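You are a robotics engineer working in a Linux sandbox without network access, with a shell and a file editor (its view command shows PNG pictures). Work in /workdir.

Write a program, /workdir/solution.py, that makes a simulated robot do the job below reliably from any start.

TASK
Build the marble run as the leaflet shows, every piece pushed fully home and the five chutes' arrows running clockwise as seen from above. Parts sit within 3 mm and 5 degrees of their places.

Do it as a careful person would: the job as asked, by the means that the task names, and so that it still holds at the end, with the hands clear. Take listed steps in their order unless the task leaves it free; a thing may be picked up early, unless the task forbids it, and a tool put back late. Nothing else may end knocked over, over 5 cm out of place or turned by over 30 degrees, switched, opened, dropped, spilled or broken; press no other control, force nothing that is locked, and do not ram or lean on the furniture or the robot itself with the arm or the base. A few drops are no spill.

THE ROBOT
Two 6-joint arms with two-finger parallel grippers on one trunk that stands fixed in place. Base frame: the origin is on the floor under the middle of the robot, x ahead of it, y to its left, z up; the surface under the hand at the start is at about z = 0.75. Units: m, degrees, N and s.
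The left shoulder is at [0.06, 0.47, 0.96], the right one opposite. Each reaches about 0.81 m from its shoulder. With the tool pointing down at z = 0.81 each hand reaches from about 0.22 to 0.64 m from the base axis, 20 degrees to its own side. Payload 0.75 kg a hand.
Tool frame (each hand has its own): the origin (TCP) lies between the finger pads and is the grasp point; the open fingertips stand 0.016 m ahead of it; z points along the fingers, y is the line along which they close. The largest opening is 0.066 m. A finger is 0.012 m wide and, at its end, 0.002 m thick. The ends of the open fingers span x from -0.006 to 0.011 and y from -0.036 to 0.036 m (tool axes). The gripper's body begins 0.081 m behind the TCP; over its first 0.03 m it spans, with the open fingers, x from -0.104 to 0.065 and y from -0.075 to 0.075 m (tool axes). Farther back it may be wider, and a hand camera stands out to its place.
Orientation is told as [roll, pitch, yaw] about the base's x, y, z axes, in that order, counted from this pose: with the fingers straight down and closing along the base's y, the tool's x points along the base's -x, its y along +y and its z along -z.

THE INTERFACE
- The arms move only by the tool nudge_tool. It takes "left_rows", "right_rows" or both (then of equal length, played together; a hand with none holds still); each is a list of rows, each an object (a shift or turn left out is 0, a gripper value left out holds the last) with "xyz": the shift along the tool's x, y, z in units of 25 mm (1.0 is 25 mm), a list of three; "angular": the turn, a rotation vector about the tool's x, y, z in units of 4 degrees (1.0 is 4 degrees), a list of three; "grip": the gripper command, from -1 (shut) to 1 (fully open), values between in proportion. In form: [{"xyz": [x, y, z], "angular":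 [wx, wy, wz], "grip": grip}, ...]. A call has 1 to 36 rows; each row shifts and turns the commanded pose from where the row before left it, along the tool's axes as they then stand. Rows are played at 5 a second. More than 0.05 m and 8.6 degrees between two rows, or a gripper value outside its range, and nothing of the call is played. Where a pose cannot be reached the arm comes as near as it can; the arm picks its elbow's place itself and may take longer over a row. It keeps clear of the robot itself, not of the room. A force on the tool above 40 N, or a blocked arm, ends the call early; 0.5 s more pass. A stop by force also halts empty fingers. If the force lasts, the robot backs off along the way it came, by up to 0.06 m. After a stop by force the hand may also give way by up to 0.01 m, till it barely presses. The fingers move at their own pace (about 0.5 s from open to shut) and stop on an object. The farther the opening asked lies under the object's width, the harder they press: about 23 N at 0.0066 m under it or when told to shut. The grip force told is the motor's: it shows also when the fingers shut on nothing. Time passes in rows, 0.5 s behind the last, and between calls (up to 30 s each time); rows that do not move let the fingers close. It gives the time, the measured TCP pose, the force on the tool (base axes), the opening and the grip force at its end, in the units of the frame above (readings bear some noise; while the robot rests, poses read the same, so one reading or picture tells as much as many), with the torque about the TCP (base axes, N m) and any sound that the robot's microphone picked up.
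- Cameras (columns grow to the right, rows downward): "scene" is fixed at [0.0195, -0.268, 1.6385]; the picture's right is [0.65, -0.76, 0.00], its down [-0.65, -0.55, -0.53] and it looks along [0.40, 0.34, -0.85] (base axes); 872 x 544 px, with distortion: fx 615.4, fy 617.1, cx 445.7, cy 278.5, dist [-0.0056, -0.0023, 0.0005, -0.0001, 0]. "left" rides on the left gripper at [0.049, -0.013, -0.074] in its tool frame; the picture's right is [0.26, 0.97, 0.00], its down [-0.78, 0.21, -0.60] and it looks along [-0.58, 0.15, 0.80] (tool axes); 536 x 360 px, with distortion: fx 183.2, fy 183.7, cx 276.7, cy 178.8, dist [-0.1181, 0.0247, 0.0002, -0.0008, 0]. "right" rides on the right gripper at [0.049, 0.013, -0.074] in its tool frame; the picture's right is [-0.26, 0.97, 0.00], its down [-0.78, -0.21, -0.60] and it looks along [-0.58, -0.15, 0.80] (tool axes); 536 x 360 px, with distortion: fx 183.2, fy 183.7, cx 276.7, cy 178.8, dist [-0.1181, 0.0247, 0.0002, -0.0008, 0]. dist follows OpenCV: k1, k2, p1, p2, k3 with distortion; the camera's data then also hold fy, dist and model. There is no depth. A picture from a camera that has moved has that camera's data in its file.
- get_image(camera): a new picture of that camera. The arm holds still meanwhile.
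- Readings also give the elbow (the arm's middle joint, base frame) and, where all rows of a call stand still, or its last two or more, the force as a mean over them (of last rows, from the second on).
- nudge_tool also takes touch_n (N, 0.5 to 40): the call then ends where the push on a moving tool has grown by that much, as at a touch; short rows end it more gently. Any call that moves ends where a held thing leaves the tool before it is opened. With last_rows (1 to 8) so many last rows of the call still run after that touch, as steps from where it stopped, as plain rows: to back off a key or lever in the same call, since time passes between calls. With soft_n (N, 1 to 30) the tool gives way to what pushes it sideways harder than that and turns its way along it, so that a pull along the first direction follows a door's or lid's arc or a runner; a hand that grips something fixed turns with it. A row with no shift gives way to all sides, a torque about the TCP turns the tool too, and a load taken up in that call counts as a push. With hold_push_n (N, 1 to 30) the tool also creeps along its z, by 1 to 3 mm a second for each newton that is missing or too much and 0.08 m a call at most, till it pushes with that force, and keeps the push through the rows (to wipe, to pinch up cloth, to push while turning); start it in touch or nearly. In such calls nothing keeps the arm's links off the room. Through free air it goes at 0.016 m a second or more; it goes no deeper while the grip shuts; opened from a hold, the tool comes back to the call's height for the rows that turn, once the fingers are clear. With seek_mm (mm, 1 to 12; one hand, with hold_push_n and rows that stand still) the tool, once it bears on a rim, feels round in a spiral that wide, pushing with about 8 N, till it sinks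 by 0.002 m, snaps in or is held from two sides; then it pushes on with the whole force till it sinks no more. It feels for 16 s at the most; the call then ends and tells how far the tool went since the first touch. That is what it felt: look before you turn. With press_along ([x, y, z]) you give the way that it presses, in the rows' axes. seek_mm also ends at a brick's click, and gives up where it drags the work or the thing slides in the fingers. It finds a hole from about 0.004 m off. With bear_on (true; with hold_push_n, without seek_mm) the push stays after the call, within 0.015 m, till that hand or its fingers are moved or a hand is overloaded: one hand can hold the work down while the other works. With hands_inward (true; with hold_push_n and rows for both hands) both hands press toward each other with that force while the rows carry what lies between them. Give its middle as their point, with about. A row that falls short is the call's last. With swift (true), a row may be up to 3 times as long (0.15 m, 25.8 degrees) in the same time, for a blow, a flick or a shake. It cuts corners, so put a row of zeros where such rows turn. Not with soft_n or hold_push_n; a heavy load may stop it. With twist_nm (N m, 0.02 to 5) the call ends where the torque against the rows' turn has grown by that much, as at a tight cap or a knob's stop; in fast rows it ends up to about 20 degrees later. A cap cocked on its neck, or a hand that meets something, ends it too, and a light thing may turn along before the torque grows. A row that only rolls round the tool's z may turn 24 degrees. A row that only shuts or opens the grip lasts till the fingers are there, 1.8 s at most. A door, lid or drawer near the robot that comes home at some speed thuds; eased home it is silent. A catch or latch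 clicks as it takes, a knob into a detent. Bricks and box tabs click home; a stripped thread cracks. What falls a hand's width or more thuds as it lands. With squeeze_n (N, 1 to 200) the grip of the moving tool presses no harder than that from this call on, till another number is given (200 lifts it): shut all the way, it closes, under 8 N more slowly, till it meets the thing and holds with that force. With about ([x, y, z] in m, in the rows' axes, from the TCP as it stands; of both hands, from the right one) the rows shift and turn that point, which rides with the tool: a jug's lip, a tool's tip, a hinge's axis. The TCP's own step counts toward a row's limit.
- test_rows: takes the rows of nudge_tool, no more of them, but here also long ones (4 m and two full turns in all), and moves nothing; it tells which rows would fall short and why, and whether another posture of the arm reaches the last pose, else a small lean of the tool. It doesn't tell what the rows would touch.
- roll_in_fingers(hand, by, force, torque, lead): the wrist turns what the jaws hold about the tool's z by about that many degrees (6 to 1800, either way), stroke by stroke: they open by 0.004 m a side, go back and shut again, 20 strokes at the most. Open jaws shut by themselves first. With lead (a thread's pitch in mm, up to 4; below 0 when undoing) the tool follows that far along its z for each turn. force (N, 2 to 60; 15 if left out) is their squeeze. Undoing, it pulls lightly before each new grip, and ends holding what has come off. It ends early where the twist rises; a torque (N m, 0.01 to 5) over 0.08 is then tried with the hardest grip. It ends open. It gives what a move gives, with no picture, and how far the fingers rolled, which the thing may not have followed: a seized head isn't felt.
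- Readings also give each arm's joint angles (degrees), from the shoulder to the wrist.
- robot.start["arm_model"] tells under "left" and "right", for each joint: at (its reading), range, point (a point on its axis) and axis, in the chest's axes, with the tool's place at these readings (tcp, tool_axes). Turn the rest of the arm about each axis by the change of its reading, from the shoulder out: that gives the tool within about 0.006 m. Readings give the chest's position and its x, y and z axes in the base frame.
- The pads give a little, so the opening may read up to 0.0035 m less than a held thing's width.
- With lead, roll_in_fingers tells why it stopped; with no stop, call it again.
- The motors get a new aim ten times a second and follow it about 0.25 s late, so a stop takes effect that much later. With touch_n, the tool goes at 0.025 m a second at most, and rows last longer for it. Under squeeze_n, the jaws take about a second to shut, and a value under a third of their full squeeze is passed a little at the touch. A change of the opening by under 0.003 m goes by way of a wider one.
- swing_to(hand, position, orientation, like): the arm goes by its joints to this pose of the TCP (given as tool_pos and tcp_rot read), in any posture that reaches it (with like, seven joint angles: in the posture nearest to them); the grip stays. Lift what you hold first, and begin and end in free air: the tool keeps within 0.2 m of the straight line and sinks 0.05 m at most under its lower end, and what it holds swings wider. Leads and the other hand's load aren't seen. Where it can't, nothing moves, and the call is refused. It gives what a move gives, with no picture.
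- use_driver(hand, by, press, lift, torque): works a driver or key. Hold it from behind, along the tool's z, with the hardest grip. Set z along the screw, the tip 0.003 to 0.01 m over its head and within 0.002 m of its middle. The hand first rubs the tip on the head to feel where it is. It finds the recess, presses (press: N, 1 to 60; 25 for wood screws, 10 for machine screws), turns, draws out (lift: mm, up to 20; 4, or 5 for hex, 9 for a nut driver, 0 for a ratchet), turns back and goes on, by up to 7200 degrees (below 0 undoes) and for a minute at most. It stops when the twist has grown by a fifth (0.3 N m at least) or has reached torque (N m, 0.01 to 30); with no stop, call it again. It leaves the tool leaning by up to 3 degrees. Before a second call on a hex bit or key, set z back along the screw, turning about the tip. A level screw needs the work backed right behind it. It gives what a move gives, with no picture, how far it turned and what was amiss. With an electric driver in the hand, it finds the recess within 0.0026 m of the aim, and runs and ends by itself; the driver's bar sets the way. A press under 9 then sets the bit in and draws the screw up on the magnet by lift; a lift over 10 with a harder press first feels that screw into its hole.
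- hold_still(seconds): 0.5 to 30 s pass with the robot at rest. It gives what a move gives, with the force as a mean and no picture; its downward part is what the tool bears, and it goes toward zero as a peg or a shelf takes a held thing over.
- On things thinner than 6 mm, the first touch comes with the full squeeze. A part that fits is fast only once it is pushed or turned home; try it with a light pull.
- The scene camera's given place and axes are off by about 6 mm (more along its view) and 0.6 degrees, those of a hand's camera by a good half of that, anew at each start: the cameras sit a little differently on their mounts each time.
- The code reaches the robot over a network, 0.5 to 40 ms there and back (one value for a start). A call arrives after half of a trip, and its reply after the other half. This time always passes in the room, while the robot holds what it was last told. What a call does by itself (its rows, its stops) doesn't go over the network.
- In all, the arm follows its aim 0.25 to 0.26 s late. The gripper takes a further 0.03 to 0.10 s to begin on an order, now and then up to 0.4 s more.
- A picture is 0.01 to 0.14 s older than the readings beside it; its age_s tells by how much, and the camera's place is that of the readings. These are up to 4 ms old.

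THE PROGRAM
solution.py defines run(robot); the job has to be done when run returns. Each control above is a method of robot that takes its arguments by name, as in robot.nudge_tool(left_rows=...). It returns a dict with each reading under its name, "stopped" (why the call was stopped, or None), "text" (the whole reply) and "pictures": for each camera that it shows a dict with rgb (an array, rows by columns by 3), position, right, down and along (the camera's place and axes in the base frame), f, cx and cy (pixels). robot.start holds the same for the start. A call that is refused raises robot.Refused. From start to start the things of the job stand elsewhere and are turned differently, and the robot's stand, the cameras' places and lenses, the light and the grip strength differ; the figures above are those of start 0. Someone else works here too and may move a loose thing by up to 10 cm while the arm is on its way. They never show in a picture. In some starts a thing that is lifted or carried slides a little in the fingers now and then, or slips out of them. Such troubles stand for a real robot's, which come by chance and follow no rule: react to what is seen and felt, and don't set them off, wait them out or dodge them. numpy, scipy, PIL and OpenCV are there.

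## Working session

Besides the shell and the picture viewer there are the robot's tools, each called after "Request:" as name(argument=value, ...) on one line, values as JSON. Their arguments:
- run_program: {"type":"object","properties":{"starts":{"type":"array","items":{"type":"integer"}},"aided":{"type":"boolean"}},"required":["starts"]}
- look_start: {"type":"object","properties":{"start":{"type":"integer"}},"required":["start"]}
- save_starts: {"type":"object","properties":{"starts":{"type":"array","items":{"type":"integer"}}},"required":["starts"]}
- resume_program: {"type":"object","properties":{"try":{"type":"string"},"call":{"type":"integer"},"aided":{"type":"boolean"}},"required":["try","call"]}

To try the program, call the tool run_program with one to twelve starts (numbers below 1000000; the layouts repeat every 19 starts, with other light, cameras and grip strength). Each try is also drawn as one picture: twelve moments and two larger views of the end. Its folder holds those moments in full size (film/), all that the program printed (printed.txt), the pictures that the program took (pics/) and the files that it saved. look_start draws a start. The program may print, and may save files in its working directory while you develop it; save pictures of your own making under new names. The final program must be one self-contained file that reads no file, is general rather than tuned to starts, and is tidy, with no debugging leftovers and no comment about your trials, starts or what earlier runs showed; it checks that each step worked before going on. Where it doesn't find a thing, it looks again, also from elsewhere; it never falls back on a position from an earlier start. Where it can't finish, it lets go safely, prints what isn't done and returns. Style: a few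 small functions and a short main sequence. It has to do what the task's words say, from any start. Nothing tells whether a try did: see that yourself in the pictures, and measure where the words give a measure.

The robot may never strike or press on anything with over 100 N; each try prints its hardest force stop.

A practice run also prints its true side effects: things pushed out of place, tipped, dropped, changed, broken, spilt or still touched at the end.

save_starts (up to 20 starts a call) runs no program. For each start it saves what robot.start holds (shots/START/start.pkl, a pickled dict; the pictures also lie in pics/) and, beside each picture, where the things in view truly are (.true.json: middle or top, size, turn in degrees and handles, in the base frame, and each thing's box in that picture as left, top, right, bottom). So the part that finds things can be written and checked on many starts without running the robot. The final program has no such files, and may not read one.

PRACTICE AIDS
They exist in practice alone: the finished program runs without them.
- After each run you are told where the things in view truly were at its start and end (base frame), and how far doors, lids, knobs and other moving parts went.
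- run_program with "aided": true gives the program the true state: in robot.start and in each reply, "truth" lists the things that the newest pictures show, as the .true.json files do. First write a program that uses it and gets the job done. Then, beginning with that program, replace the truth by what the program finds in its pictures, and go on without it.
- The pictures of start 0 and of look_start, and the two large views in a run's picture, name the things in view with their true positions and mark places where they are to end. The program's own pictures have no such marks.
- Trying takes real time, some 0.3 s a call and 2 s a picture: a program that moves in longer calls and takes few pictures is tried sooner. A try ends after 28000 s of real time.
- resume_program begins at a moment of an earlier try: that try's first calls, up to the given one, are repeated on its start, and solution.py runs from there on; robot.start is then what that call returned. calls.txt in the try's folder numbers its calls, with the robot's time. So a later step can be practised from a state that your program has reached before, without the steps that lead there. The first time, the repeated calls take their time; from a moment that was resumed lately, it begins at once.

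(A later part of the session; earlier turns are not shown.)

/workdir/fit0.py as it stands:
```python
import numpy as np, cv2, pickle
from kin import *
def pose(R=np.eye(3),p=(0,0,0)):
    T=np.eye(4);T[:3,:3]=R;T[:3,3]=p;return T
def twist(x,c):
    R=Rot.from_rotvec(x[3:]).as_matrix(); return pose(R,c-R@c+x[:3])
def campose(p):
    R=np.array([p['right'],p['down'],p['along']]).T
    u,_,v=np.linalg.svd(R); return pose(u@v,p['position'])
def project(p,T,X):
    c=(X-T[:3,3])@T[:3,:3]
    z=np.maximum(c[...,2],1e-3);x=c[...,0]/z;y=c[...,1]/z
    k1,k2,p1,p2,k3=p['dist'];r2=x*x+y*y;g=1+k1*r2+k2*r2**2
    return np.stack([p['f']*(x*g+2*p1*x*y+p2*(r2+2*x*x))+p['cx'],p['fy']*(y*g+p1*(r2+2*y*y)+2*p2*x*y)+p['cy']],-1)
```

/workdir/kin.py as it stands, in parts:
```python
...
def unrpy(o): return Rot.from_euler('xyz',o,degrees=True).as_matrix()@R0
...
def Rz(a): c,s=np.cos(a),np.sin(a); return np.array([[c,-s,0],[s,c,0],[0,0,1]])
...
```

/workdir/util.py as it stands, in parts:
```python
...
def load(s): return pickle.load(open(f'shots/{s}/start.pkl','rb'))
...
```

View /workdir/v/a.png

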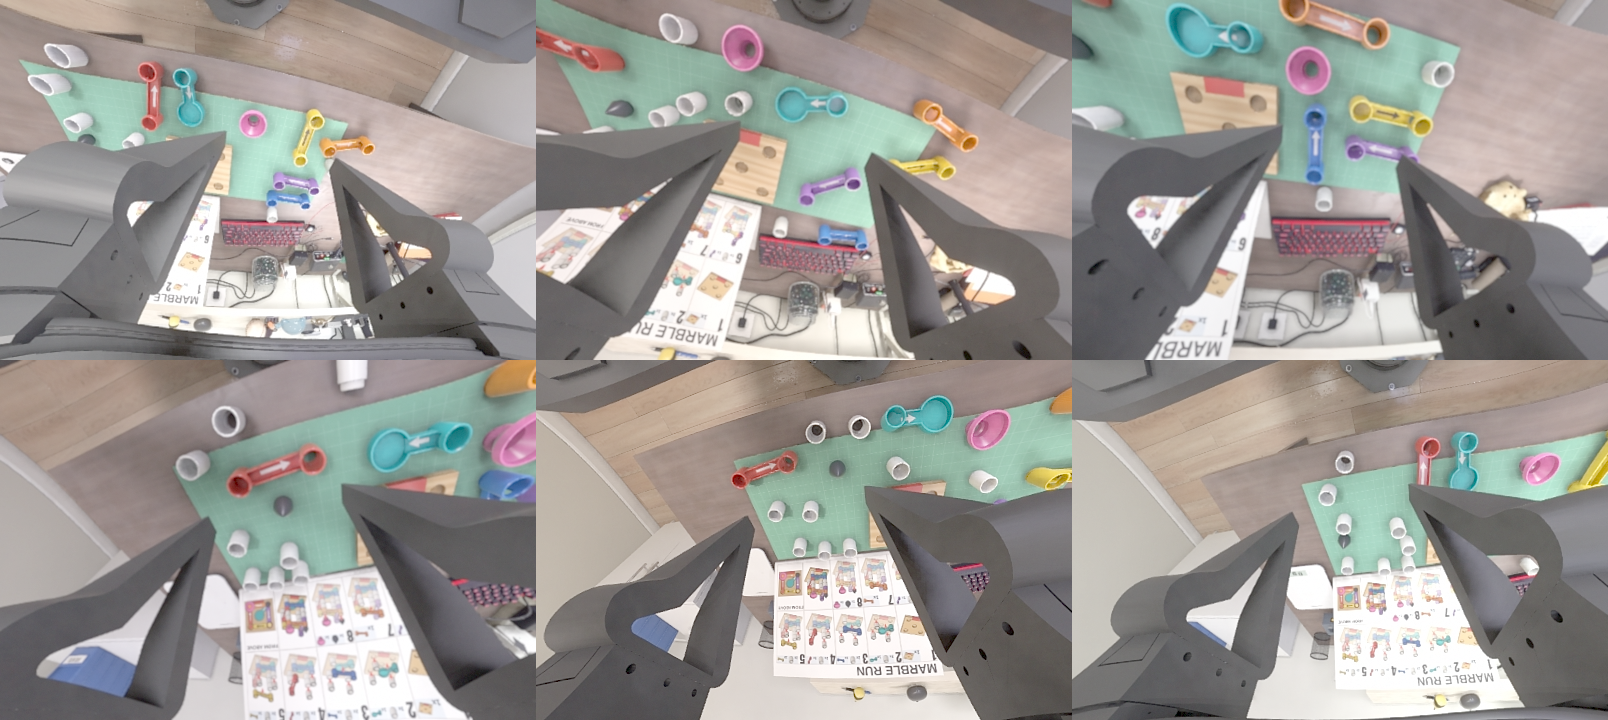

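```bash
cd /workdir && cat > fit1.py <<'E'
from fit0 import *
NS=16
def unit(v): return v/np.maximum(np.linalg.norm(v,axis=-1,keepdims=True),1e-12)
class Shape:
    def __init__(s): s.solids=[];s.edges=[];s.cones=[];s.tags=[]
    def add(s,P,Tn,n1,n2,tag):
        s.edges.append(np.stack(np.broadcast_arrays(P*1e-3,Tn,n1,n2),1)); s.tags+= [tag]*len(P)
    def ring(s,x,y,r,z,up=0,tag='ring',slope=0):
        a=np.linspace(0,2*np.pi,int(2*r)+6,endpoint=False);o=np.stack([np.cos(a),np.sin(a),0*a],1);Z=np.array([0,0,1.])
        s.add([x,y,z]+r*o,np.cross(Z,o),*((o+slope*Z,up*Z) if up else (Z,-Z)),tag)
    def line(s,a,b,n1=(0,0,1),n2=(0,0,-1),step=4,tag='line'):
        a,b=np.array(a,float),np.array(b,float);n=max(2,int(np.linalg.norm(b-a)/step))
        s.add(a+(np.arange(n)[:,None]+.5)/n*(b-a),unit(b-a),np.array(n1,float),np.array(n2,float),tag)
    def cone(s,x,r0,z0,r1,z1):
        a=np.arange(NS)*2*np.pi/NS;k=(r0-r1)/(z1-z0)
        n=unit(np.stack([np.cos(a),np.sin(a),k+0*a],1));P=np.stack([x+(r0-.6)*np.cos(a),(r0-.6)*np.sin(a),z0+0*a],1)
        s.solids.append(np.vstack([np.c_[n,-(n*P).sum(1)*1e-3],[0,0,1,-(z1-.4)*1e-3],[0,0,-1,(z0+.4)*1e-3]]))
        s.cones.append(np.array([x,r0,z0,r1,z1])*1e-3)
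    def box(s,lo,hi,slope=0):
        n=np.array([[1,0,0],[0,1,0],[-slope,0,1.]])
        s.solids.append(np.tile(np.vstack([np.c_[n,-(np.array(hi)-.3)*1e-3],np.c_[-n,(np.array(lo)+.3)*1e-3]]),(3,1)))
    def tube(s,x):
        s.cone(x,13.2,0,13.2,8.5);s.cone(x,16,8,16,44)
        s.ring(x,0,15.8,43.8,1,'top');s.ring(x,0,13.6,43.9,0,'inner');s.ring(x,0,15.9,8.1,-1,'shoulder');s.ring(x,0,12.6,0.3,-1,'foot')
    def done(s):
        s.solids=np.array(s.solids).reshape(-1,NS+2,4);s.edges=np.vstack(s.edges) if s.edges else np.zeros((0,4,3));s.tags=np.array(s.tags);return s
def mk(kind):
    s=Shape()
    if kind=='tube': s.tube(0)
    if kind=='chute':
        s.tube(-50);s.tube(50);s.box((-38,-11,12),(38,11,26),-.08)
    if kind=='dish':
        s.tube(-40.85);s.cone(29.85,27,8,27,20);s.box((-30,-11,8),(8,11,22))
    if kind=='funnel': s.cone(0,28,36,28,44);s.cone(0,16,20,28,36);s.cone(0,16,8,16,20);s.ring(0,0,27.8,43.8,1,'ftop');s.cones=[]
    if kind=='spire': s.cone(0,16,8,16,18);s.cone(0,16,18,2,44);s.cones=[]
    if kind=='base':
        s.box((-78,-78,0),(78,78,16))
        for k in range(4):
            R=Rz(k*np.pi/2)
            s.line(R@[78,-76,16],R@[78,76,16],tag='btop');s.line(R@[78,-76,0],R@[78,76,0],tag='bbot')
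        for x,y in [(0,0),(50,50),(-50,50),(50,-50),(-50,-50)]: s.ring(x,y,13.6,16,0,'hole')
    if kind=='mat':
        s.box((-145,-340,0),(145,340,6))
        for k,(a,b) in enumerate([(145,340),(340,145)]*2):
            R=Rz(k*np.pi/2);s.line(R@[a,-b,6],R@[a,b,6],step=10,tag='mat')
    return s.done()
SHP={k:mk(k) for k in 'tube chute dish funnel spire base mat'.split()}
def outline(sh,T,eye):
    e=(eye-T[:3,3])@T[:3,:3]
    P,Tn,n1,n2=sh.edges.transpose(1,0,2);v=e-P
    k=(v*n1).sum(1)*(v*n2).sum(1)<0
    Ps,Ts,tags=[P[k]],[Tn[k]],list(sh.tags[k])
    for x,r0,z0,r1,z1 in sh.cones:
        d=np.hypot(e[0]-x,e[1]);re=r0+(r1-r0)*(e[2]-z0)/(z1-z0)
        if abs(re)>=d*.97: continue
        n=max(2,int((z1-z0)/.003));t=(np.arange(n)[:,None]+.5)/n
        for sg in (-1,1):
            a=np.arctan2(e[1],e[0]-x)+sg*np.arccos(re/d);o=np.array([np.cos(a),np.sin(a),0])
            A=[x,0,z0]+r0*o;B=[x,0,z1]+r1*o
            Ps.append(A+t*(B-A));Ts.append(np.tile(unit(B-A),(n,1)));tags+=['limb%d'%round(r0*1e3)]*n
    return np.vstack(Ps)@T[:3,:3].T+T[:3,3],np.vstack(Ts)@T[:3,:3].T,np.array(tags)
def hidden(P,eye,solids):
    a=(solids[...,:3]@eye+solids[...,3])[...,None].astype(np.float32)
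    b=(solids[...,:3].astype(np.float32)@(P-eye).T.astype(np.float32))
    t=-a/np.where(b==0,1e-12,b)
    lo=np.where(b<0,t,0).max(1);hi=np.where(b>=0,t,1).min(1)
    return (np.maximum(lo,0)<np.minimum(hi,1)).any(0)
class View:
    def __init__(s,pic,mask=None):
        s.p=pic;s.T=campose(pic)
        s.lab=cv2.cvtColor(pic['rgb'].astype(np.float32)/255,cv2.COLOR_RGB2Lab)
        s.im=cv2.GaussianBlur(s.lab,(0,0),.6)
        s.gx=cv2.Sobel(s.im,-1,1,0,ksize=3)/8;s.gy=cv2.Sobel(s.im,-1,0,1,ksize=3)/8
        J=np.stack([(s.gx**2).sum(2),(s.gx*s.gy).sum(2),(s.gy**2).sum(2)],-1)
        tr=J[...,0]+J[...,2]
        s.ori=np.stack([J[...,0]-J[...,2],2*J[...,1]],-1)/(tr+9)[...,None]
        s.mask=mask if mask is not None else np.zeros(tr.shape,bool)
        s.ori[s.mask]=0
    def px(s,X,T=None): return project(s.p,s.T if T is None else T,X)
    def at(s,im,uv,interp=cv2.INTER_LINEAR):
        uv=uv.astype(np.float32)
        return cv2.remap(im,uv[...,0],uv[...,1],interp)
    def samples(s,bodies):
        eye=s.T[:3,3];O=[outline(sh,T,eye) for sh,T in bodies]
        P=np.vstack([o[0] for o in O]);Tn=np.vstack([o[1] for o in O]);tags=np.concatenate([o[2] for o in O]);idx=np.concatenate([np.full(len(o[0]),i) for i,o in enumerate(O)])
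        uv=s.px(P);H,W=s.mask.shape
        k=((P-eye)@s.T[:3,2]>.02)&(uv>3).all(1)&(uv<[W-4,H-4]).all(1)
        k[k]=~s.mask[uv[k,1].astype(int),uv[k,0].astype(int)]
        k[k]=~hidden(P[k],eye,np.vstack([sh.solids@np.linalg.inv(T) for sh,T in bodies]))
        return P[k],Tn[k],idx[k],tags[k]
    def normals(s,P,Tn):
        uv=s.px(P);t=unit(s.px(P+1e-4*Tn)-uv);return uv,np.stack([t[:,1],-t[:,0]],1)
    def find(s,uv,n,L):
        d=np.arange(-L-.5,L+.51,.5);U=uv[:,None]+d[None,:,None]*n[:,None]
        g=np.linalg.norm(s.at(s.gx,U,cv2.INTER_CUBIC)*n[:,0,None,None]+s.at(s.gy,U,cv2.INTER_CUBIC)*n[:,1,None,None],axis=2)
        m=g[:,1:-1];pk=(m>=g[:,:-2])&(m>g[:,2:])&(m>.8)
        sc=np.where(pk,np.sqrt(m)*np.exp(-.5*(d[1:-1]/L)**2),0);j=sc.argmax(1);i=np.arange(len(uv))
        a,b,c=g[i,j],g[i,j+1],g[i,j+2]
        off=d[j+1]+.25*(a-c)/np.minimum(a-2*b+c,-1e-6)
        ok=sc[i,j]>0
        return np.where(ok,off,0),np.where(ok,b*b/(b*b+6),0)
    def rows(s,P,uv,n):
        return np.stack([((s.px(P+1e-5*e)-uv)*n).sum(1)*1e5 for e in np.eye(3)],1)
def coarse(v,bodies,span=8):
    P,Tn,_,_=v.samples(bodies);P,Tn=P[::2],Tn[::2]
    ori=cv2.GaussianBlur(v.ori,(0,0),2.)
    uv,n=v.normals(P,Tn);w=np.stack([n[:,0]**2-n[:,1]**2,2*n[:,0]*n[:,1]],1)
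    g=np.radians(np.arange(-span,span+.1,1.));G=np.stack(np.meshgrid(g,g,g),-1).reshape(-1,3)
    Rs=Rot.from_rotvec(G).as_matrix();best=(-1e9,None)
    for dz in (-.012,0,.012):
        eye=v.T[:3,3]+dz*v.T[:3,2]
        U=v.px((P-eye)@Rs+v.T[:3,3])
        sc=(v.at(ori,U)*w).sum((1,2));j=sc.argmax()
        if sc[j]>best[0]: best=(sc[j],pose(Rs[j]@v.T[:3,:3],eye))
    v.T=best[1];return best[0]/len(P)
def refine(v,bodies,Ls=(8,6,5,4,3,3,2,2,1.5,1.5)):
    for L in Ls:
        P,Tn,idx,tags=v.samples(bodies);uv,n=v.normals(P,Tn);off,w=v.find(uv,n,L);g=v.rows(P,uv,n);c=v.T[:3,3]
        J=-np.c_[g,np.cross(P-c,g)];x=np.zeros(6)
        for _ in range(4):
            r=off-J@x;W=w/(1+(r/(.3*L))**2);H=J.T@(J*W[:,None]);x=np.linalg.solve(H+np.diag([1e4]*3+[3e2]*3),J.T@(W*off))
        v.T=twist(x,c)@v.T
    return dict(H=H,r=off-J@x,w=w,tags=tags,P=P,g=g,idx=idx,Tn=Tn)
def bodies_of(truths):
    B={}
    for t in truths:
        k=[k for k,n in dict(tube='tube',chute='chute',dish='dish',funnel='funnel',spire='spire').items() if n in t['name']]
        if not k: continue
        R=Rz(np.radians(t['yaw']));c=np.array(t['centre'])
        if t['tilt']>1: continue
        B[tuple(c)]=(SHP[k[0]],pose(R,c-R@[0,0,.022]))
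    return list(B.values())
def draw(v,bodies,z=2):
    im=cv2.resize(v.p['rgb'][:,:,::-1],None,fx=z,fy=z,interpolation=cv2.INTER_CUBIC)
    P=v.samples(bodies)[0]
    for u in (v.px(P)+.5)*z-.5: cv2.circle(im,tuple(np.round(u).astype(int)),1,(0,255,255),-1)
    return im
E
cat > cal1.py <<'E'
from fit1 import *
import time,sys
out={}
for s,yc in ((16,.03),(15,-.07),(17,-.02),(10,.13)):
    D=pickle.load(open(f'runs/005_start{s}/log.pkl','rb'));L=D['log']
    B=bodies_of([t for e in L for t in e['truth'] if t['centre'][:2] not in ([.547,-.049],[.522,-.096])])+[(SHP['base'],pose(p=[.52,yc,.756])),(SHP['mat'],pose(p=[.475,yc,.75]))]
    ims=[]
    for i,e in enumerate(L):
        h=e['h'];wd=e['r'][h+'_gripper_width']
        mx=np.percentile([x['pic']['rgb'].max(2) for x in L if x['h']==h and abs(x['r'][h+'_gripper_width']-wd)<.004],80,axis=0)
        mask=cv2.dilate((mx<75).astype(np.uint8),np.ones((9,9)))>0
        v=View(e['pic'],mask);T0=v.T.copy();sc=coarse(v,B);f=refine(v,B)
        inl=((abs(f['r'])<.7)&(f['w']>0)).mean()
        dR=np.degrees(Rot.from_matrix(v.T[:3,:3]@T0[:3,:3].T).as_rotvec())
        if s==16 and i%3==0: print(s,i,h,round(sc,2),len(f['r']),inl.round(2),np.median(abs(f['r'][f['w']>0])).round(2),((v.T[:3,3]-T0[:3,3])*1e3).round(1),dR.round(2))
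        out[s,i]=dict(h=h,T=v.T,T0=T0,f=f,inl=inl,r=e['r'],p=e['p'],R=e['R'],B=[b[1] for b in B])
        if s==16 and i in (11,24): ims.append(draw(v,B,3)[:600])
    if s==16: cv2.imwrite('v/a.png',np.vstack(ims))
pickle.dump(out,open('cal1.pkl','wb'))
E
time python3 cal1.py
```

```text
16 0 left 0.47 1710 0.82 0.31 [ 0.  -0.1  0.1] [-3.54  0.22  1.21]
16 3 left 0.58 589 0.82 0.22 [1.2 4.6 0.6] [-3.13 -1.54  1.98]
16 6 left 0.36 1566 0.77 0.31 [ 1.7 -1.8  0.6] [-3.79 -1.    2.13]
16 9 left 0.36 1523 0.83 0.26 [ 1.6 -0.5  0.2] [-3.69 -1.92  2.04]
16 12 left 0.42 1480 0.76 0.27 [ 1.4  1.3 -1. ] [-3.84 -0.27  0.97]
16 15 left 0.48 674 0.79 0.29 [-7.6  1.8 -1.2] [-2.54  1.11  0.69]
16 18 left 0.4 998 0.53 0.32 [ 2.2  1.8 -2.7] [-3.54 -1.69  1.78]
16 21 left 0.4 1446 0.69 0.28 [ 0.2  1.4 -0.2] [-3.57  0.37  0.92]
16 24 left 0.44 1571 0.82 0.28 [-0.6  2.1  0.6] [-3.28 -0.18  1.54]
16 27 left 0.36 940 0.75 0.27 [4.2 0.1 1.1] [-3.57  0.12  1.12]
16 30 left 0.42 1871 0.81 0.29 [-3.6  0.5  0.1] [-3.18  0.55  0.62]
16 33 left 0.42 1241 0.74 0.25 [-0.5  1.9 -0.5] [-3.68 -0.66  1.27]
16 36 right 0.53 997 0.88 0.26 [-0.2  0.9 -3. ] [ 3.83 -1.16 -1.92]
16 39 right 0.55 1013 0.85 0.26 [-1.6  1.7 -1.3] [ 3.99 -1.06 -1.48]
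16 42 right 0.39 1394 0.77 0.32 [-1.2  4.3  0.8] [ 3.9   0.05 -2.15]
16 45 right 0.38 1876 0.76 0.33 [-3.8  5.3 -1.3] [ 3.84  0.43 -2.  ]
16 48 right 0.39 732 0.71 0.32 [-4.3  2.  -0.7] [ 3.66  1.   -1.19]
16 51 right 0.52 1052 0.84 0.21 [1.2 0.6 0.7] [ 3.57 -0.71 -1.55]
16 54 right 0.49 1428 0.81 0.29 [-1.3  1.5  1.3] [ 3.59  0.33 -0.98]
16 57 right 0.47 899 0.79 0.27 [-0.1  1.7 -0.9] [ 3.72 -0.66 -1.84]
16 60 right 0.51 1174 0.81 0.26 [-0.3  2.2  0.2] [ 3.82  0.01 -0.79]
16 63 right 0.45 1719 0.76 0.32 [-0.3  4.   0.3] [ 3.7  -0.07 -2.08]
16 66 right 0.45 1842 0.76 0.33 [-2.5  4.4 -1. ] [ 3.95  0.48 -0.9 ]
16 69 right 0.45 1740 0.76 0.31 [-1.3  3.2 -1.4] [ 3.59  0.28 -0.94]
real	3m4.695s
user	2m42.765s
sys	0m28.450s
```

View /workdir/v/a.png

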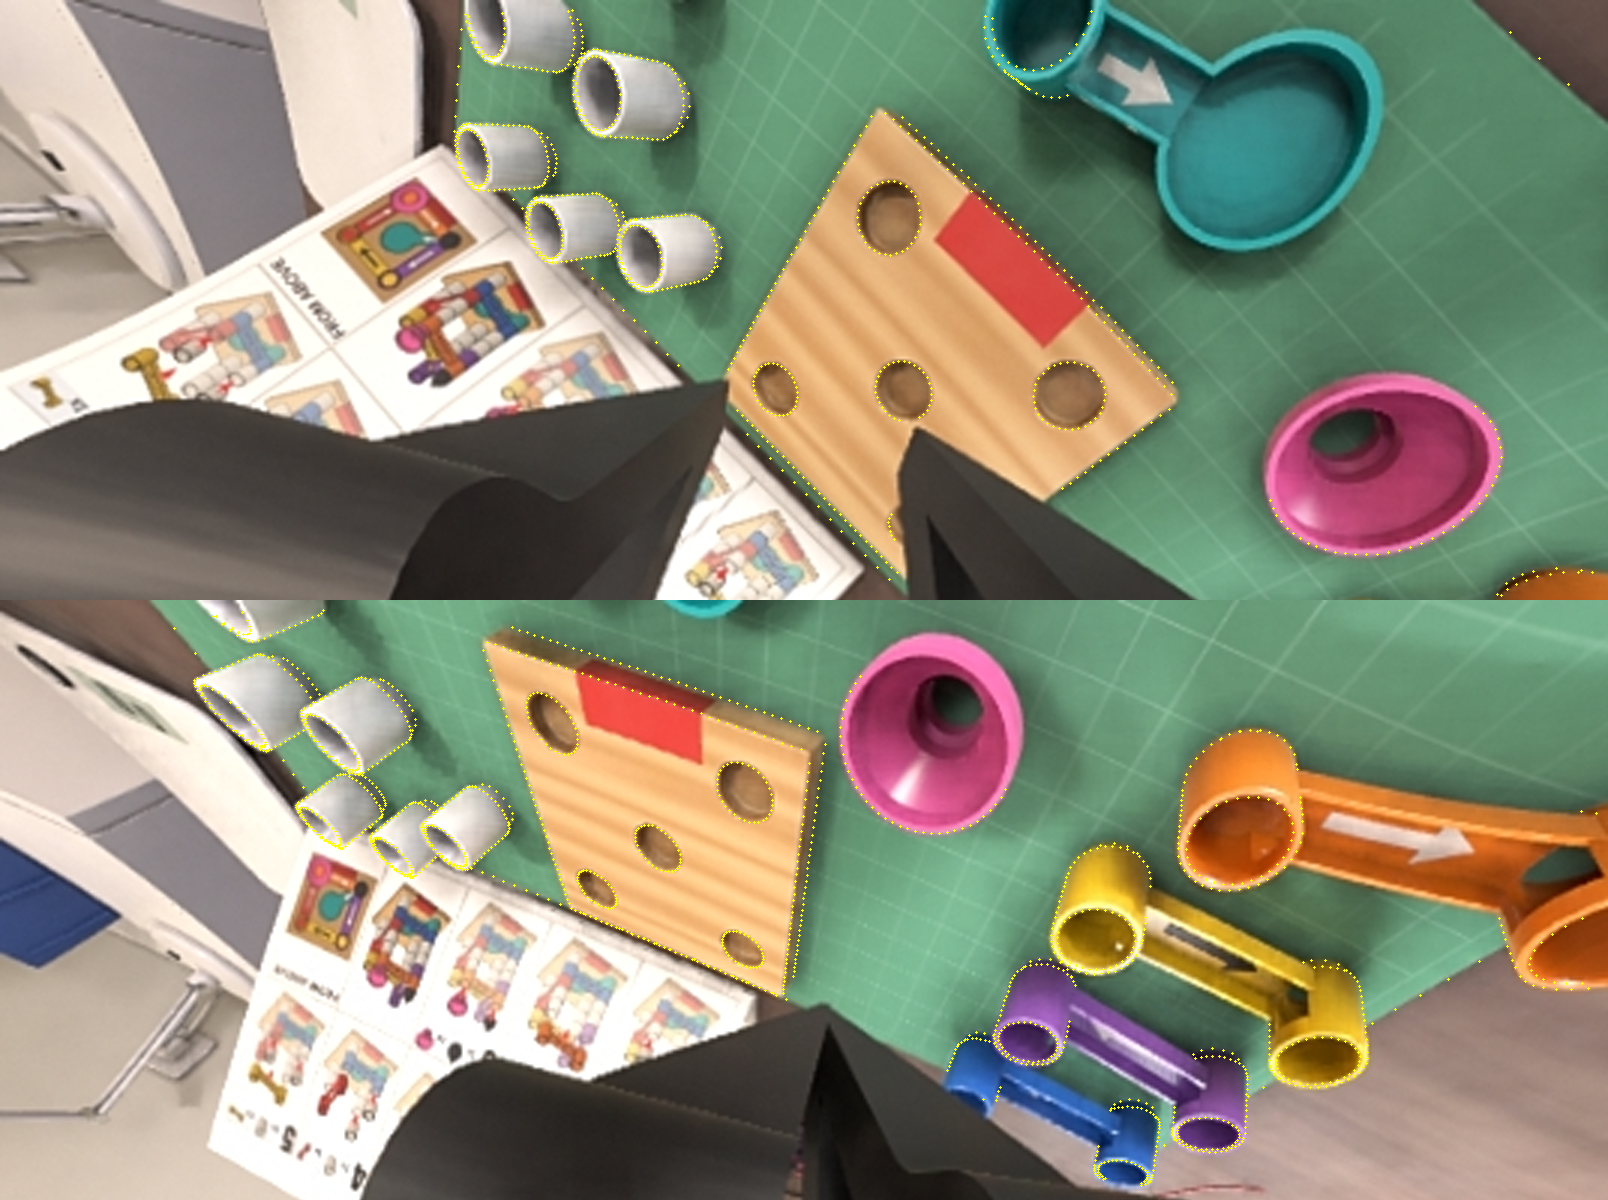

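```bash
cd /workdir && cat > cal2.py <<'E'
from fit1 import *
import fit1,sys
out=pickle.load(open('cal1.pkl','rb'));acc={}
for s,yc in ((16,.03),(15,-.07),(17,-.02),(10,.13)):
    L=pickle.load(open(f'runs/005_start{s}/log.pkl','rb'))['log']
    B=bodies_of([t for e in L for t in e['truth'] if t['centre'][:2] not in ([.547,-.049],[.522,-.096])])+[(SHP['base'],pose(p=[.52,yc,.756])),(SHP['mat'],pose(p=[.475,yc,.75]))]
    masks={}
    for i,e in enumerate(L):
        h=e['h'];wd=e['r'][h+'_gripper_width'];key=h,round(wd/.033)
        if key not in masks:
            mx=np.percentile([x['pic']['rgb'].max(2) for x in L if x['h']==h and abs(x['r'][h+'_gripper_width']-wd)<.004],80,axis=0)
            masks[key]=cv2.dilate((mx<75).astype(np.uint8),np.ones((9,9)))>0
        v=View(e['pic'],masks[key]);v.T=out[s,i]['T'];f=refine(v,B,(3,2,1.5,1.5));out[s,i].update(T=v.T,f=f,inl=((abs(f['r'])<.7)&(f['w']>0)).mean())
        P,Tn,idx,tags=v.samples(B);uv,n=v.normals(P,Tn);off,w=v.find(uv,n,3);g=v.rows(P,uv,n)
        near=np.linalg.norm(P-v.T[:3,3],axis=1)<.24
        for j in np.nonzero((w>.3)&(near|(tags=='mat')))[0]:
            sh,T=B[idx[j]]
            if tags[j].startswith('limb'):
                l=(P[j]-T[:3,3])@T[:3,:3];x=min((c[0] for c in sh.cones),key=lambda x:abs(x-l[0]));o=T[:3,:3]@unit(np.array([l[0]-x,l[1],0]))
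            else: o=np.cross(Tn[j],[0,0,1])
            acc.setdefault((str(tags[j]),sh is SHP['tube']),[]).append([g[j]@o*1e-3,g[j][2]*1e-3,off[j]])
pickle.dump(out,open('cal1.pkl','wb'))
for k,A in sorted(acc.items()):
    A=np.array(A);x=np.zeros(2)
    for _ in range(30):
        r=A[:,2]-A[:,:2]@x;W=1/(1+(r/.4)**2);x=np.linalg.solve(A[:,:2].T@(A[:,:2]*W[:,None])+1e-3*np.eye(2),A[:,:2].T@(W*A[:,2]))
    print(k,len(A),'dr,dz',x.round(2),np.median(abs(r)).round(2))
E
sed -i 's/R@\[78,-76,16\],R@\[78,76,16\]/R@[76,-74,16],R@[76,74,16]/; s/R@\[78,-76,0\],R@\[78,76,0\]/R@[76,-74,0],R@[76,74,0]/; s/(-78,-78,0),(78,78,16)/(-76,-76,0),(76,76,16)/' fit1.py; time python3 cal2.py
```

```text
('bbot', False) 1207 dr,dz [1.19 0.46] 0.37
('btop', False) 2826 dr,dz [ 1.81 -0.29] 0.2
('foot', False) 290 dr,dz [0.84 1.58] 0.17
('foot', True) 292 dr,dz [1.82 4.42] 0.23
('ftop', False) 797 dr,dz [0.3 0.2] 0.15
('hole', False) 3513 dr,dz [-0.12 -0.66] 0.2
('inner', False) 9092 dr,dz [-0.11 -0.14] 0.3
('inner', True) 8165 dr,dz [0.01 0.07] 0.25
('limb16', False) 4094 dr,dz [-0.05  0.49] 0.23
('limb16', True) 4003 dr,dz [-0.01  0.67] 0.14
('limb27', False) 148 dr,dz [-0.12  0.02] 0.36
('mat', False) 18067 dr,dz [-0.06 -0.44] 0.16
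('shoulder', False) 1929 dr,dz [-0.26 -1.44] 0.25
('shoulder', True) 2110 dr,dz [-0.17 -0.87] 0.16
('top', False) 5207 dr,dz [ 0.21 -0.02] 0.17
('top', True) 4532 dr,dz [0.21 0.17] 0.14
real	0m23.036s
user	0m22.606s
sys	0m0.765s
```

```bash
cd /workdir && sed -i 's/R@\[76,-74,16\],R@\[76,74,16\]/R@[77.8,-75,15.8],R@[77.8,75,15.8]/; s/R@\[76,-74,0\],R@\[76,74,0\]/R@[77.8,-75,.3],R@[77.8,75,.3]/; s/(-76,-76,0),(76,76,16)/(-77.5,-77.5,0),(77.5,77.5,15.4)/; s/s.ring(x,y,13.6,16,0/s.ring(x,y,13.5,15.6,0/; s/15.8,43.8,1/16,43.9,1/; s/15.9,8.1,-1/15.8,7.2,-1/; s/s.cone(x,16,8,16,44)/s.cone(x,16,7,16,44)/; s/27.8,43.8/28,44/' fit1.py; python3 cal2.py
cat > cal3.py <<'E'
from fit1 import *
from scipy.optimize import least_squares
np.set_printoptions(suppress=True,precision=2,linewidth=200)
out=pickle.load(open('cal1.pkl','rb'))
for s in (16,15,17,10):
  for h in ('left','right'):
    E=[e for (a,i),e in out.items() if a==s and e['h']==h and e['inl']>.68 and len(e['f']['r'])>700]
    Tt=[pose(unrpy(e['r'][h+'_tcp_rot']),e['r'][h+'_tool_pos']) for e in E]
    rot=np.array([np.degrees(Rot.from_matrix(e['T'][:3,:3]@e['T0'][:3,:3].T).as_rotvec()) for e in E]);dp=np.array([(e['T'][:3,3]-e['T0'][:3,3])*1e3 for e in E])
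    rt=np.array([T[:3,:3].T@r for T,r in zip(Tt,rot)]);dt=np.array([T[:3,:3].T@r for T,r in zip(Tt,dp)])
    print(s,h,len(E),'rot base',rot.mean(0),rot.std(0),'tool',rt.mean(0),rt.std(0),'| pos base',dp.mean(0),dp.std(0),'tool',dt.mean(0),dt.std(0))
E
python3 cal3.py
```

```text
('bbot', False) 1211 dr,dz [-0.28  0.46] 0.22
('btop', False) 2904 dr,dz [ 0.06 -0.2 ] 0.14
('foot', False) 238 dr,dz [0.63 1.3 ] 0.15
('foot', True) 248 dr,dz [1.75 4.33] 0.22
('ftop', False) 816 dr,dz [0.11 0.13] 0.1
('hole', False) 3475 dr,dz [-0.01 -0.37] 0.16
('inner', False) 9071 dr,dz [-0.13 -0.08] 0.29
('inner', True) 8155 dr,dz [0.   0.09] 0.24
('limb16', False) 4399 dr,dz [-0.05  0.75] 0.23
('limb16', True) 4303 dr,dz [-0.    0.89] 0.14
('limb27', False) 147 dr,dz [-0.09  0.02] 0.31
('mat', False) 18004 dr,dz [ 0.   -0.46] 0.15
('shoulder', False) 1886 dr,dz [-0.2  -0.68] 0.25
('shoulder', True) 2021 dr,dz [-0.09 -0.06] 0.16
('top', False) 5334 dr,dz [ 0.03 -0.02] 0.14
('top', True) 4665 dr,dz [0.03 0.07] 0.11
16 left 28 rot base [-3.46 -0.32  1.55] [0.36 0.8  0.63] tool [ 1.51 -1.49 -2.11] [1.75 1.82 0.56] | pos base [1.29 1.62 0.5 ] [2.51 2.74 1.22] tool [-1.46  2.8  -0.54] [2.09 1.61 1.62]
16 right 31 rot base [ 3.67 -0.26 -1.85] [0.32 0.6  0.66] tool [-1.57 -1.92  2.53] [1.6  1.6  0.42] | pos base [-1.07  2.42 -0.42] [1.84 1.73 1.75] tool [-1.74  2.23  0.53] [1.81 1.44 1.73]
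15 left 25 rot base [-1.21  0.92 -0.52] [0.44 0.64 0.34] tool [ 0.97 -0.41  0.22] [0.87 1.11 0.41] | pos base [ 5.59 -4.38 -4.48] [3.98 3.81 2.46] tool [-7.04  2.25  6.96] [0.96 1.43 0.93]
15 right 32 rot base [-1.77 -2.34  2.37] [0.43 0.33 0.4 ] tool [ 0.9  -0.82 -3.06] [1.09 1.53 0.56] | pos base [ 1.77  4.64 -4.73] [2.04 2.86 1.68] tool [-1.66 -0.55  6.03] [2.66 3.66 1.52]
17 left 28 rot base [-3.69  2.5   3.07] [0.57 0.84 0.82] tool [ 1.41 -0.56 -3.97] [2.1  2.7  1.12] | pos base [0.01 6.65 3.01] [2.18 1.91 2.19] tool [ 2.72  1.77 -4.5 ] [3.71 4.1  2.26]
17 right 33 rot base [-2.68 -1.61  2.8 ] [0.3  0.34 0.54] tool [ 1.    0.38 -3.42] [1.46 1.65 0.59] | pos base [ 3.22  2.64 -3.35] [1.39 2.55 1.41] tool [-2.57 -2.06  4.35] [1.5  2.23 1.43]
10 left 34 rot base [ 2.35 -1.07 -1.99] [0.17 0.39 0.22] tool [-1.32  0.55  2.53] [0.87 1.22 0.47] | pos base [-0.57 -2.33 -5.88] [1.3  1.21 1.02] tool [ 1.04 -1.99  5.94] [1.34 1.22 0.98]
10 right 27 rot base [ 3.29  0.36 -3.  ] [0.32 0.51 0.42] tool [-0.47 -1.99  3.52] [1.53 1.17 0.51] | pos base [-3.14  0.88  3.36] [1.38 2.17 2.08] tool [-0.89  3.59 -3.52] [1.2  1.39 1.85]
```

```bash
cd /workdir && cat > cal3.py <<'E'
from fit1 import *
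np.set_printoptions(suppress=True,precision=2,linewidth=220)
out=pickle.load(open('cal1.pkl','rb'))
def feats(e):
    h=e['h'];r=e['r'];R=unrpy(r[h+'_tcp_rot']);p=np.array(r[h+'_tool_pos']);q=ik(h,p,R);_,_,ax,pt=fk(h,q);c=e['T0'][:3,3]
    d=np.pi/180
    def rot(a,o): return np.r_[np.cross(a,c-o),a]*d
    def tr(a): return np.r_[a,0,0,0]*1e-3
    Jq=np.array([rot(a,o) for a,o in zip(ax,pt)])
    ms=[((pt[1]+pt[2])/2,.8,1),((pt[2]+pt[3])/2,.75,2),(pt[3]+.085*R[:,2]-0.01*R[:,0],.65,5)]
    tau=np.array([sum(m*np.cross(x-pt[j],[0,0,-9.8])@ax[j] for x,m,k in ms if k>=j) for j in range(6)])
    qc=ik(h,e['p'],e['R']);dq=np.degrees(qc-q)
    F=dict(mountp=[tr(a) for a in R.T],mountr=[rot(a,c) for a in R.T],off=Jq,basep=[tr(a) for a in np.eye(3)],baser=[rot(a,SH[h]) for a in np.eye(3)[:2]],
      wrot=[rot(a,p) for a in np.eye(3)],grav=(Jq*tau[:,None])[1:5],gsign=(Jq*np.tanh(tau/.02)[:,None])[3:5],lash=Jq*np.tanh(dq/.1)[:,None],
      gain=Jq*(q-[0,.4,1.6,0,1,0])[:,None], field=[rot(a,p)*x*10 for a in np.eye(3) for x in p-[.45,0,.93]],pfield=[tr(a)*x*10 for a in np.eye(3) for x in p-[.45,0,.93]])
    y=np.r_[e['T'][:3,3]-c,Rot.from_matrix(e['T'][:3,:3]@e['T0'][:3,:3].T).as_rotvec()]
    return F,y
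W=np.array([1e3]*3+[57.3*4]*3)
data={(s,h):[feats(e) for (a,i),e in out.items() if a==s and e['h']==h and e['inl']>.72 and len(e['f']['r'])>700] for s in (16,15,17,10) for h in ('left','right')}
def fit(keys,show=False):
    res=[]
    for k,D in data.items():
        A=np.vstack([np.vstack([F[n] for n in keys]).T*W[:,None] for F,y in D]);b=np.concatenate([y*W for F,y in D])
        w=np.ones(len(b))
        for _ in range(5):
            x=np.linalg.solve(A.T@(A*w[:,None])+.01*np.eye(A.shape[1]),A.T@(w*b));w=1/(1+((b-A@x)/2)**2)
        r=(b-A@x).reshape(-1,6);res.append(r*np.sqrt(len(b)/(len(b)-len(x))))
        if show:
            i=0;o=''
            for n in keys: m=len(D[0][0][n]);o+=f' {n} {x[i:i+m]}';i+=m
            print(k,o)
    r=np.vstack(res);print(keys,'mm',1.48*np.median(abs(r[:,:3]),0),'deg',1.48*np.median(abs(r[:,3:]),0)/4,'rms',r.std(0)/[1,1,1,4,4,4])
if __name__=='__main__':
    b=['mountp','mountr']
    for k in (['off'],['off','basep','baser','grav'],['wrot'],['wrot','basep'],['wrot','off'],['wrot','off','basep'],['wrot','off','grav'],['wrot','off','gsign'],['wrot','off','lash'],['wrot','off','gain'],['wrot','basep','field','pfield'],['wrot','off','grav','gsign','lash'],['wrot','off','basep','grav','gsign','lash','gain','field']): fit(b+k)
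E
python3 cal3.py
```

```text
['mountp', 'mountr', 'off'] mm [0.84 0.76 0.7 ] deg [0.12 0.12 0.1 ] rms [0.82 0.95 0.84 0.14 0.14 0.11]
['mountp', 'mountr', 'off', 'basep', 'baser', 'grav'] mm [0.44 0.42 0.38] deg [0.08 0.1  0.05] rms [0.47 0.45 0.41 0.09 0.11 0.06]
['mountp', 'mountr', 'wrot'] mm [1.96 1.58 1.56] deg [0.27 0.49 0.43] rms [2.16 2.05 1.98 0.33 0.55 0.53]
['mountp', 'mountr', 'wrot', 'basep'] mm [1.3  1.33 1.72] deg [0.27 0.47 0.45] rms [1.63 1.45 1.98 0.34 0.54 0.54]
['mountp', 'mountr', 'wrot', 'off'] mm [0.75 0.7  0.61] deg [0.08 0.11 0.07] rms [0.69 0.85 0.72 0.1  0.12 0.07]
['mountp', 'mountr', 'wrot', 'off', 'basep'] mm [0.41 0.44 0.44] deg [0.09 0.1  0.06] rms [0.46 0.48 0.51 0.1  0.11 0.06]
['mountp', 'mountr', 'wrot', 'off', 'grav'] mm [0.74 0.67 0.55] deg [0.09 0.11 0.06] rms [0.68 0.86 0.64 0.1  0.11 0.07]
['mountp', 'mountr', 'wrot', 'off', 'gsign'] mm [0.7  0.71 0.59] deg [0.08 0.11 0.07] rms [0.69 0.85 0.73 0.1  0.12 0.07]
['mountp', 'mountr', 'wrot', 'off', 'lash'] mm [0.67 0.71 0.57] deg [0.09 0.11 0.07] rms [0.66 0.84 0.68 0.11 0.12 0.07]
['mountp', 'mountr', 'wrot', 'off', 'gain'] mm [0.51 0.43 0.51] deg [0.09 0.1  0.08] rms [0.55 0.61 0.57 0.11 0.12 0.09]
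['mountp', 'mountr', 'wrot', 'basep', 'field', 'pfield'] mm [1.23 0.93 1.38] deg [0.14 0.19 0.25] rms [1.5  1.36 1.88 0.18 0.31 0.42]
['mountp', 'mountr', 'wrot', 'off', 'grav', 'gsign', 'lash'] mm [0.66 0.69 0.57] deg [0.1  0.12 0.06] rms [0.65 0.86 0.62 0.11 0.12 0.06]
['mountp', 'mountr', 'wrot', 'off', 'basep', 'grav', 'gsign', 'lash', 'gain', 'field'] mm [0.43 0.42 0.38] deg [0.08 0.1  0.05] rms [0.46 0.46 0.47 0.09 0.1  0.06]
```

```bash
cd /workdir && python3 -c "
from cal3 import *
b=['mountp','mountr']
fit(b+['off','basep','baser'],True)
fit(b+['off','basep','baser','grav'],True)
fit(b+['off','basep','baser','grav','lash'])
fit(b+['off','basep','baser','grav','gsign'])
fit(b+['off','basep','baser','grav','gain'])
fit(b+['off','basep','grav'])
"
```

```text
(16, 'left')  mountp [-2.72  4.12  0.33] mountr [-0.14 -0.48  0.03] off [ 0.99 -0.02 -0.05 -3.02 -2.13  0.51] basep [-6.8   1.38 -1.76] baser [-0.07 -0.04]
(16, 'right')  mountp [-2.7  -0.87  1.06] mountr [-0.19 -0.48  0.54] off [-0.73  0.43 -0.18  2.41 -2.18  0.12] basep [-7.52 -1.86 -1.44] baser [ 0.31 -0.39]
(15, 'left')  mountp [-7.57  1.16  6.53] mountr [-0.11  0.13  1.11] off [ 0.68  0.15 -0.39 -2.17  0.75  0.91] basep [-0.06  0.66 -3.7 ] baser [-0.29 -0.14]
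(15, 'right')  mountp [-1.68 -1.74  4.26] mountr [ 0.13 -0.18  0.06] off [ 0.91 -0.2  -0.36 -2.9  -0.25 -0.71] basep [-1.1   2.53 -1.87] baser [-0.12  0.28]
(17, 'left')  mountp [ 0.81  0.29 -3.99] mountr [-0.06  0.35 -0.09] off [ 1.79  0.65  0.04 -4.99 -0.26  0.36] basep [-1.89  2.46 -1.58] baser [-0.49 -0.62]
(17, 'right')  mountp [-2.14 -1.8   1.55] mountr [-0.33 -0.18 -0.43] off [ 0.89 -0.07  0.02 -2.98  0.61 -0.45] basep [ 2.81  3.09 -0.94] baser [-0.36 -0.04]
(10, 'left')  mountp [ 0.86 -2.41  3.89] mountr [-0.29  0.09  0.33] off [-0.57  0.16  0.38  1.83  0.4   0.59] basep [ 2.4  -2.33 -0.84] baser [ 0.12 -0.47]
(10, 'right')  mountp [-0.66  0.5  -2.08] mountr [ 0.05 -0.23  0.51] off [-0.79  0.19 -0.4   2.06 -1.44  1.15] basep [-6.61 -1.67 -0.91] baser [0.4  0.02]
['mountp', 'mountr', 'off', 'basep', 'baser'] mm [0.4  0.4  0.36] deg [0.09 0.11 0.05] rms [0.46 0.45 0.41 0.09 0.11 0.06]
(16, 'left')  mountp [-2.72  4.26  0.47] mountr [-0.14 -0.51  0.17] off [ 0.98 -0.06 -0.3  -3.04 -2.15  0.38] basep [-6.4   1.16 -1.6 ] baser [-0.13 -0.13] grav [ 0.01  0.13  0.31 -0.08]
(16, 'right')  mountp [-2.76 -0.87  1.43] mountr [-0.18 -0.52  0.56] off [-0.72  0.45 -0.27  2.38 -2.2   0.11] basep [-7.28 -1.62 -1.07] baser [ 0.41 -0.49] grav [0.01 0.07 0.54 0.04]
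(15, 'left')  mountp [-7.59  1.12  6.62] mountr [-0.11  0.12  1.07] off [ 0.68  0.2  -0.49 -2.17  0.73  0.95] basep [-0.07  0.65 -3.51] baser [-0.3  -0.16] grav [-0.01  0.04  0.1  -0.01]
(15, 'right')  mountp [-1.71 -1.75  4.49] mountr [ 0.13 -0.2   0.05] off [ 0.91 -0.17 -0.31 -2.9  -0.28 -0.71] basep [-1.07  2.57 -1.63] baser [-0.07  0.24] grav [ 0.   -0.    0.23  0.14]
(17, 'left')  mountp [ 0.74  0.28 -3.71] mountr [-0.07  0.3  -0.14] off [ 1.78  0.76 -0.02 -4.99 -0.28  0.4 ] basep [-1.84  2.47 -1.06] baser [-0.55 -0.69] grav [-0.    0.04  0.5  -0.04]
(17, 'right')  mountp [-2.11 -1.84  1.47] mountr [-0.32 -0.18 -0.46] off [ 0.91 -0.33  0.39 -2.99  0.66 -0.4 ] basep [ 3.14  3.26 -1.5 ] baser [-0.35 -0.04] grav [ 0.03 -0.11  0.04  0.01]
(10, 'left')  mountp [ 0.79 -2.46  4.12] mountr [-0.29  0.06  0.25] off [-0.58  0.13  0.31  1.84  0.39  0.66] basep [ 2.64 -2.5  -0.66] baser [ 0.06 -0.53] grav [ 0.01  0.05  0.44 -0.  ]
(10, 'right')  mountp [-0.63  0.52 -1.61] mountr [ 0.05 -0.26  0.52] off [-0.79  0.09  0.08  2.07 -1.48  1.13] basep [-6.5  -1.5  -0.57] baser [ 0.43 -0.01] grav [ 0.01 -0.14  0.44  0.32]
['mountp', 'mountr', 'off', 'basep', 'baser', 'grav'] mm [0.44 0.42 0.38] deg [0.08 0.1  0.05] rms [0.47 0.45 0.41 0.09 0.11 0.06]
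['mountp', 'mountr', 'off', 'basep', 'baser', 'grav', 'lash'] mm [0.4  0.46 0.37] deg [0.08 0.1  0.05] rms [0.47 0.47 0.4  0.09 0.11 0.06]
['mountp', 'mountr', 'off', 'basep', 'baser', 'grav', 'gsign'] mm [0.43 0.42 0.38] deg [0.08 0.1  0.05] rms [0.47 0.46 0.41 0.09 0.11 0.06]
['mountp', 'mountr', 'off', 'basep', 'baser', 'grav', 'gain'] mm [0.42 0.39 0.34] deg [0.08 0.1  0.05] rms [0.47 0.44 0.4  0.09 0.11 0.06]
['mountp', 'mountr', 'off', 'basep', 'grav'] mm [0.44 0.46 0.44] deg [0.1  0.1  0.06] rms [0.47 0.48 0.49 0.12 0.11 0.07]
```

```bash
cd /workdir && cat > fing.py <<'E'
from cal3 import *
keys=['mountp','mountr','off','basep','baser','grav'];V=[]
sig=np.r_[3,3,4,.35,.35,.35,1,.4,.4,3,1.5,.7,4,3,2,.4,.4,.02,.05,.4,.2]
for (s,h),D in data.items():
    A=np.vstack([np.vstack([F[n] for n in keys]).T*W[:,None] for F,y in D]);b=np.concatenate([y*W for F,y in D])
    x=np.linalg.solve(A.T@A+np.diag(.2/sig**2),A.T@b)
    L=[e for e in pickle.load(open(f'runs/005_start{s}/log.pkl','rb'))['log'] if e['h']==h]
    M=np.array([np.linalg.inv(pose(unrpy(e['r'][h+'_tcp_rot']),e['r'][h+'_tool_pos']))@campose(e['pic']) for e in L])
    print(s,h,M[:,:3,3].mean(0)*1e3,M[:,:3,3].std(0)*1e3,x[:6])
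    M=M.mean(0);M=twist(np.r_[x[:3]*1e-3,np.radians(x[3:6])],M[:3,3])@M
    for k in (2,1,0):
        G=[e for e in L if round(e['r'][h+'_gripper_width']/.033)==k]
        V.append(dict(s=s,h=h,M=M,w=np.mean([e['r'][h+'_gripper_width'] for e in G]),pic=dict(G[0]['pic'],rgb=np.mean([e['pic']['rgb'] for e in G],0).astype(np.uint8))))
pickle.dump(V,open('fing.pkl','wb'));print([round(v['w'],4) for v in V])
ims=[]
for v in V[:2]:
    im=cv2.resize((255*(v['pic']['rgb'][:,:,::-1]/180.).clip(0,1)**.7).astype(np.uint8),None,fx=3,fy=3,interpolation=cv2.INTER_CUBIC)
    for x in range(0,536,20):
        for y in range(100,360,20):
            cv2.circle(im,(3*x+1,3*y+1),1,(0,255,255),-1)
        cv2.putText(im,str(x),(3*x-10,315),0,.4,(0,255,255),1)
    for y in range(120,360,20): cv2.putText(im,str(y),(0,3*y+4),0,.4,(0,255,255),1)
    ims.append(im[300:])
cv2.imwrite('v/a.png',np.vstack(ims))
E
python3 fing.py
```

```text
16 left [ 48.91 -12.33 -75.04] [0.44 0.5  0.26] [-2.71  4.19  0.49 -0.14 -0.49  0.09]
16 right [ 49.01  12.31 -74.22] [0.5  0.51 0.22] [-2.64 -1.21  1.28 -0.18 -0.51  0.14]
15 left [ 48.47 -12.35 -74.53] [0.48 0.58 0.19] [-7.72  0.58  6.73 -0.11  0.11  0.41]
15 right [ 48.87  13.14 -74.22] [0.41 0.51 0.24] [-1.66 -1.89  4.48  0.13 -0.2  -0.12]
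17 left [ 48.13 -12.53 -74.33] [0.56 0.54 0.23] [ 0.77  0.46 -3.76 -0.07  0.32  0.04]
17 right [ 48.65  13.27 -74.04] [0.47 0.33 0.21] [-2.19 -1.59  1.59 -0.32 -0.18 -0.17]
10 left [ 48.2  -12.36 -74.4 ] [0.46 0.46 0.19] [ 0.8  -2.52  4.08 -0.29  0.07  0.19]
10 right [ 48.64  13.32 -74.07] [0.4  0.31 0.18] [-0.6   0.34 -1.73  0.06 -0.26  0.32]
[np.float64(0.0661), np.float64(0.033), np.float64(0.0001), np.float64(0.066), np.float64(0.0331), np.float64(0.0002), np.float64(0.066), np.float64(0.0328), np.float64(0.0), np.float64(0.0658), np.float64(0.033), np.float64(0.0), np.float64(0.0658), np.float64(0.0331), np.float64(0.0), np.float64(0.0659), np.float64(0.033), np.float64(0.0), np.float64(0.0661), np.float64(0.0328), np.float64(0.0), np.float64(0.066), np.float64(0.0331), np.float64(0.0003)]
```

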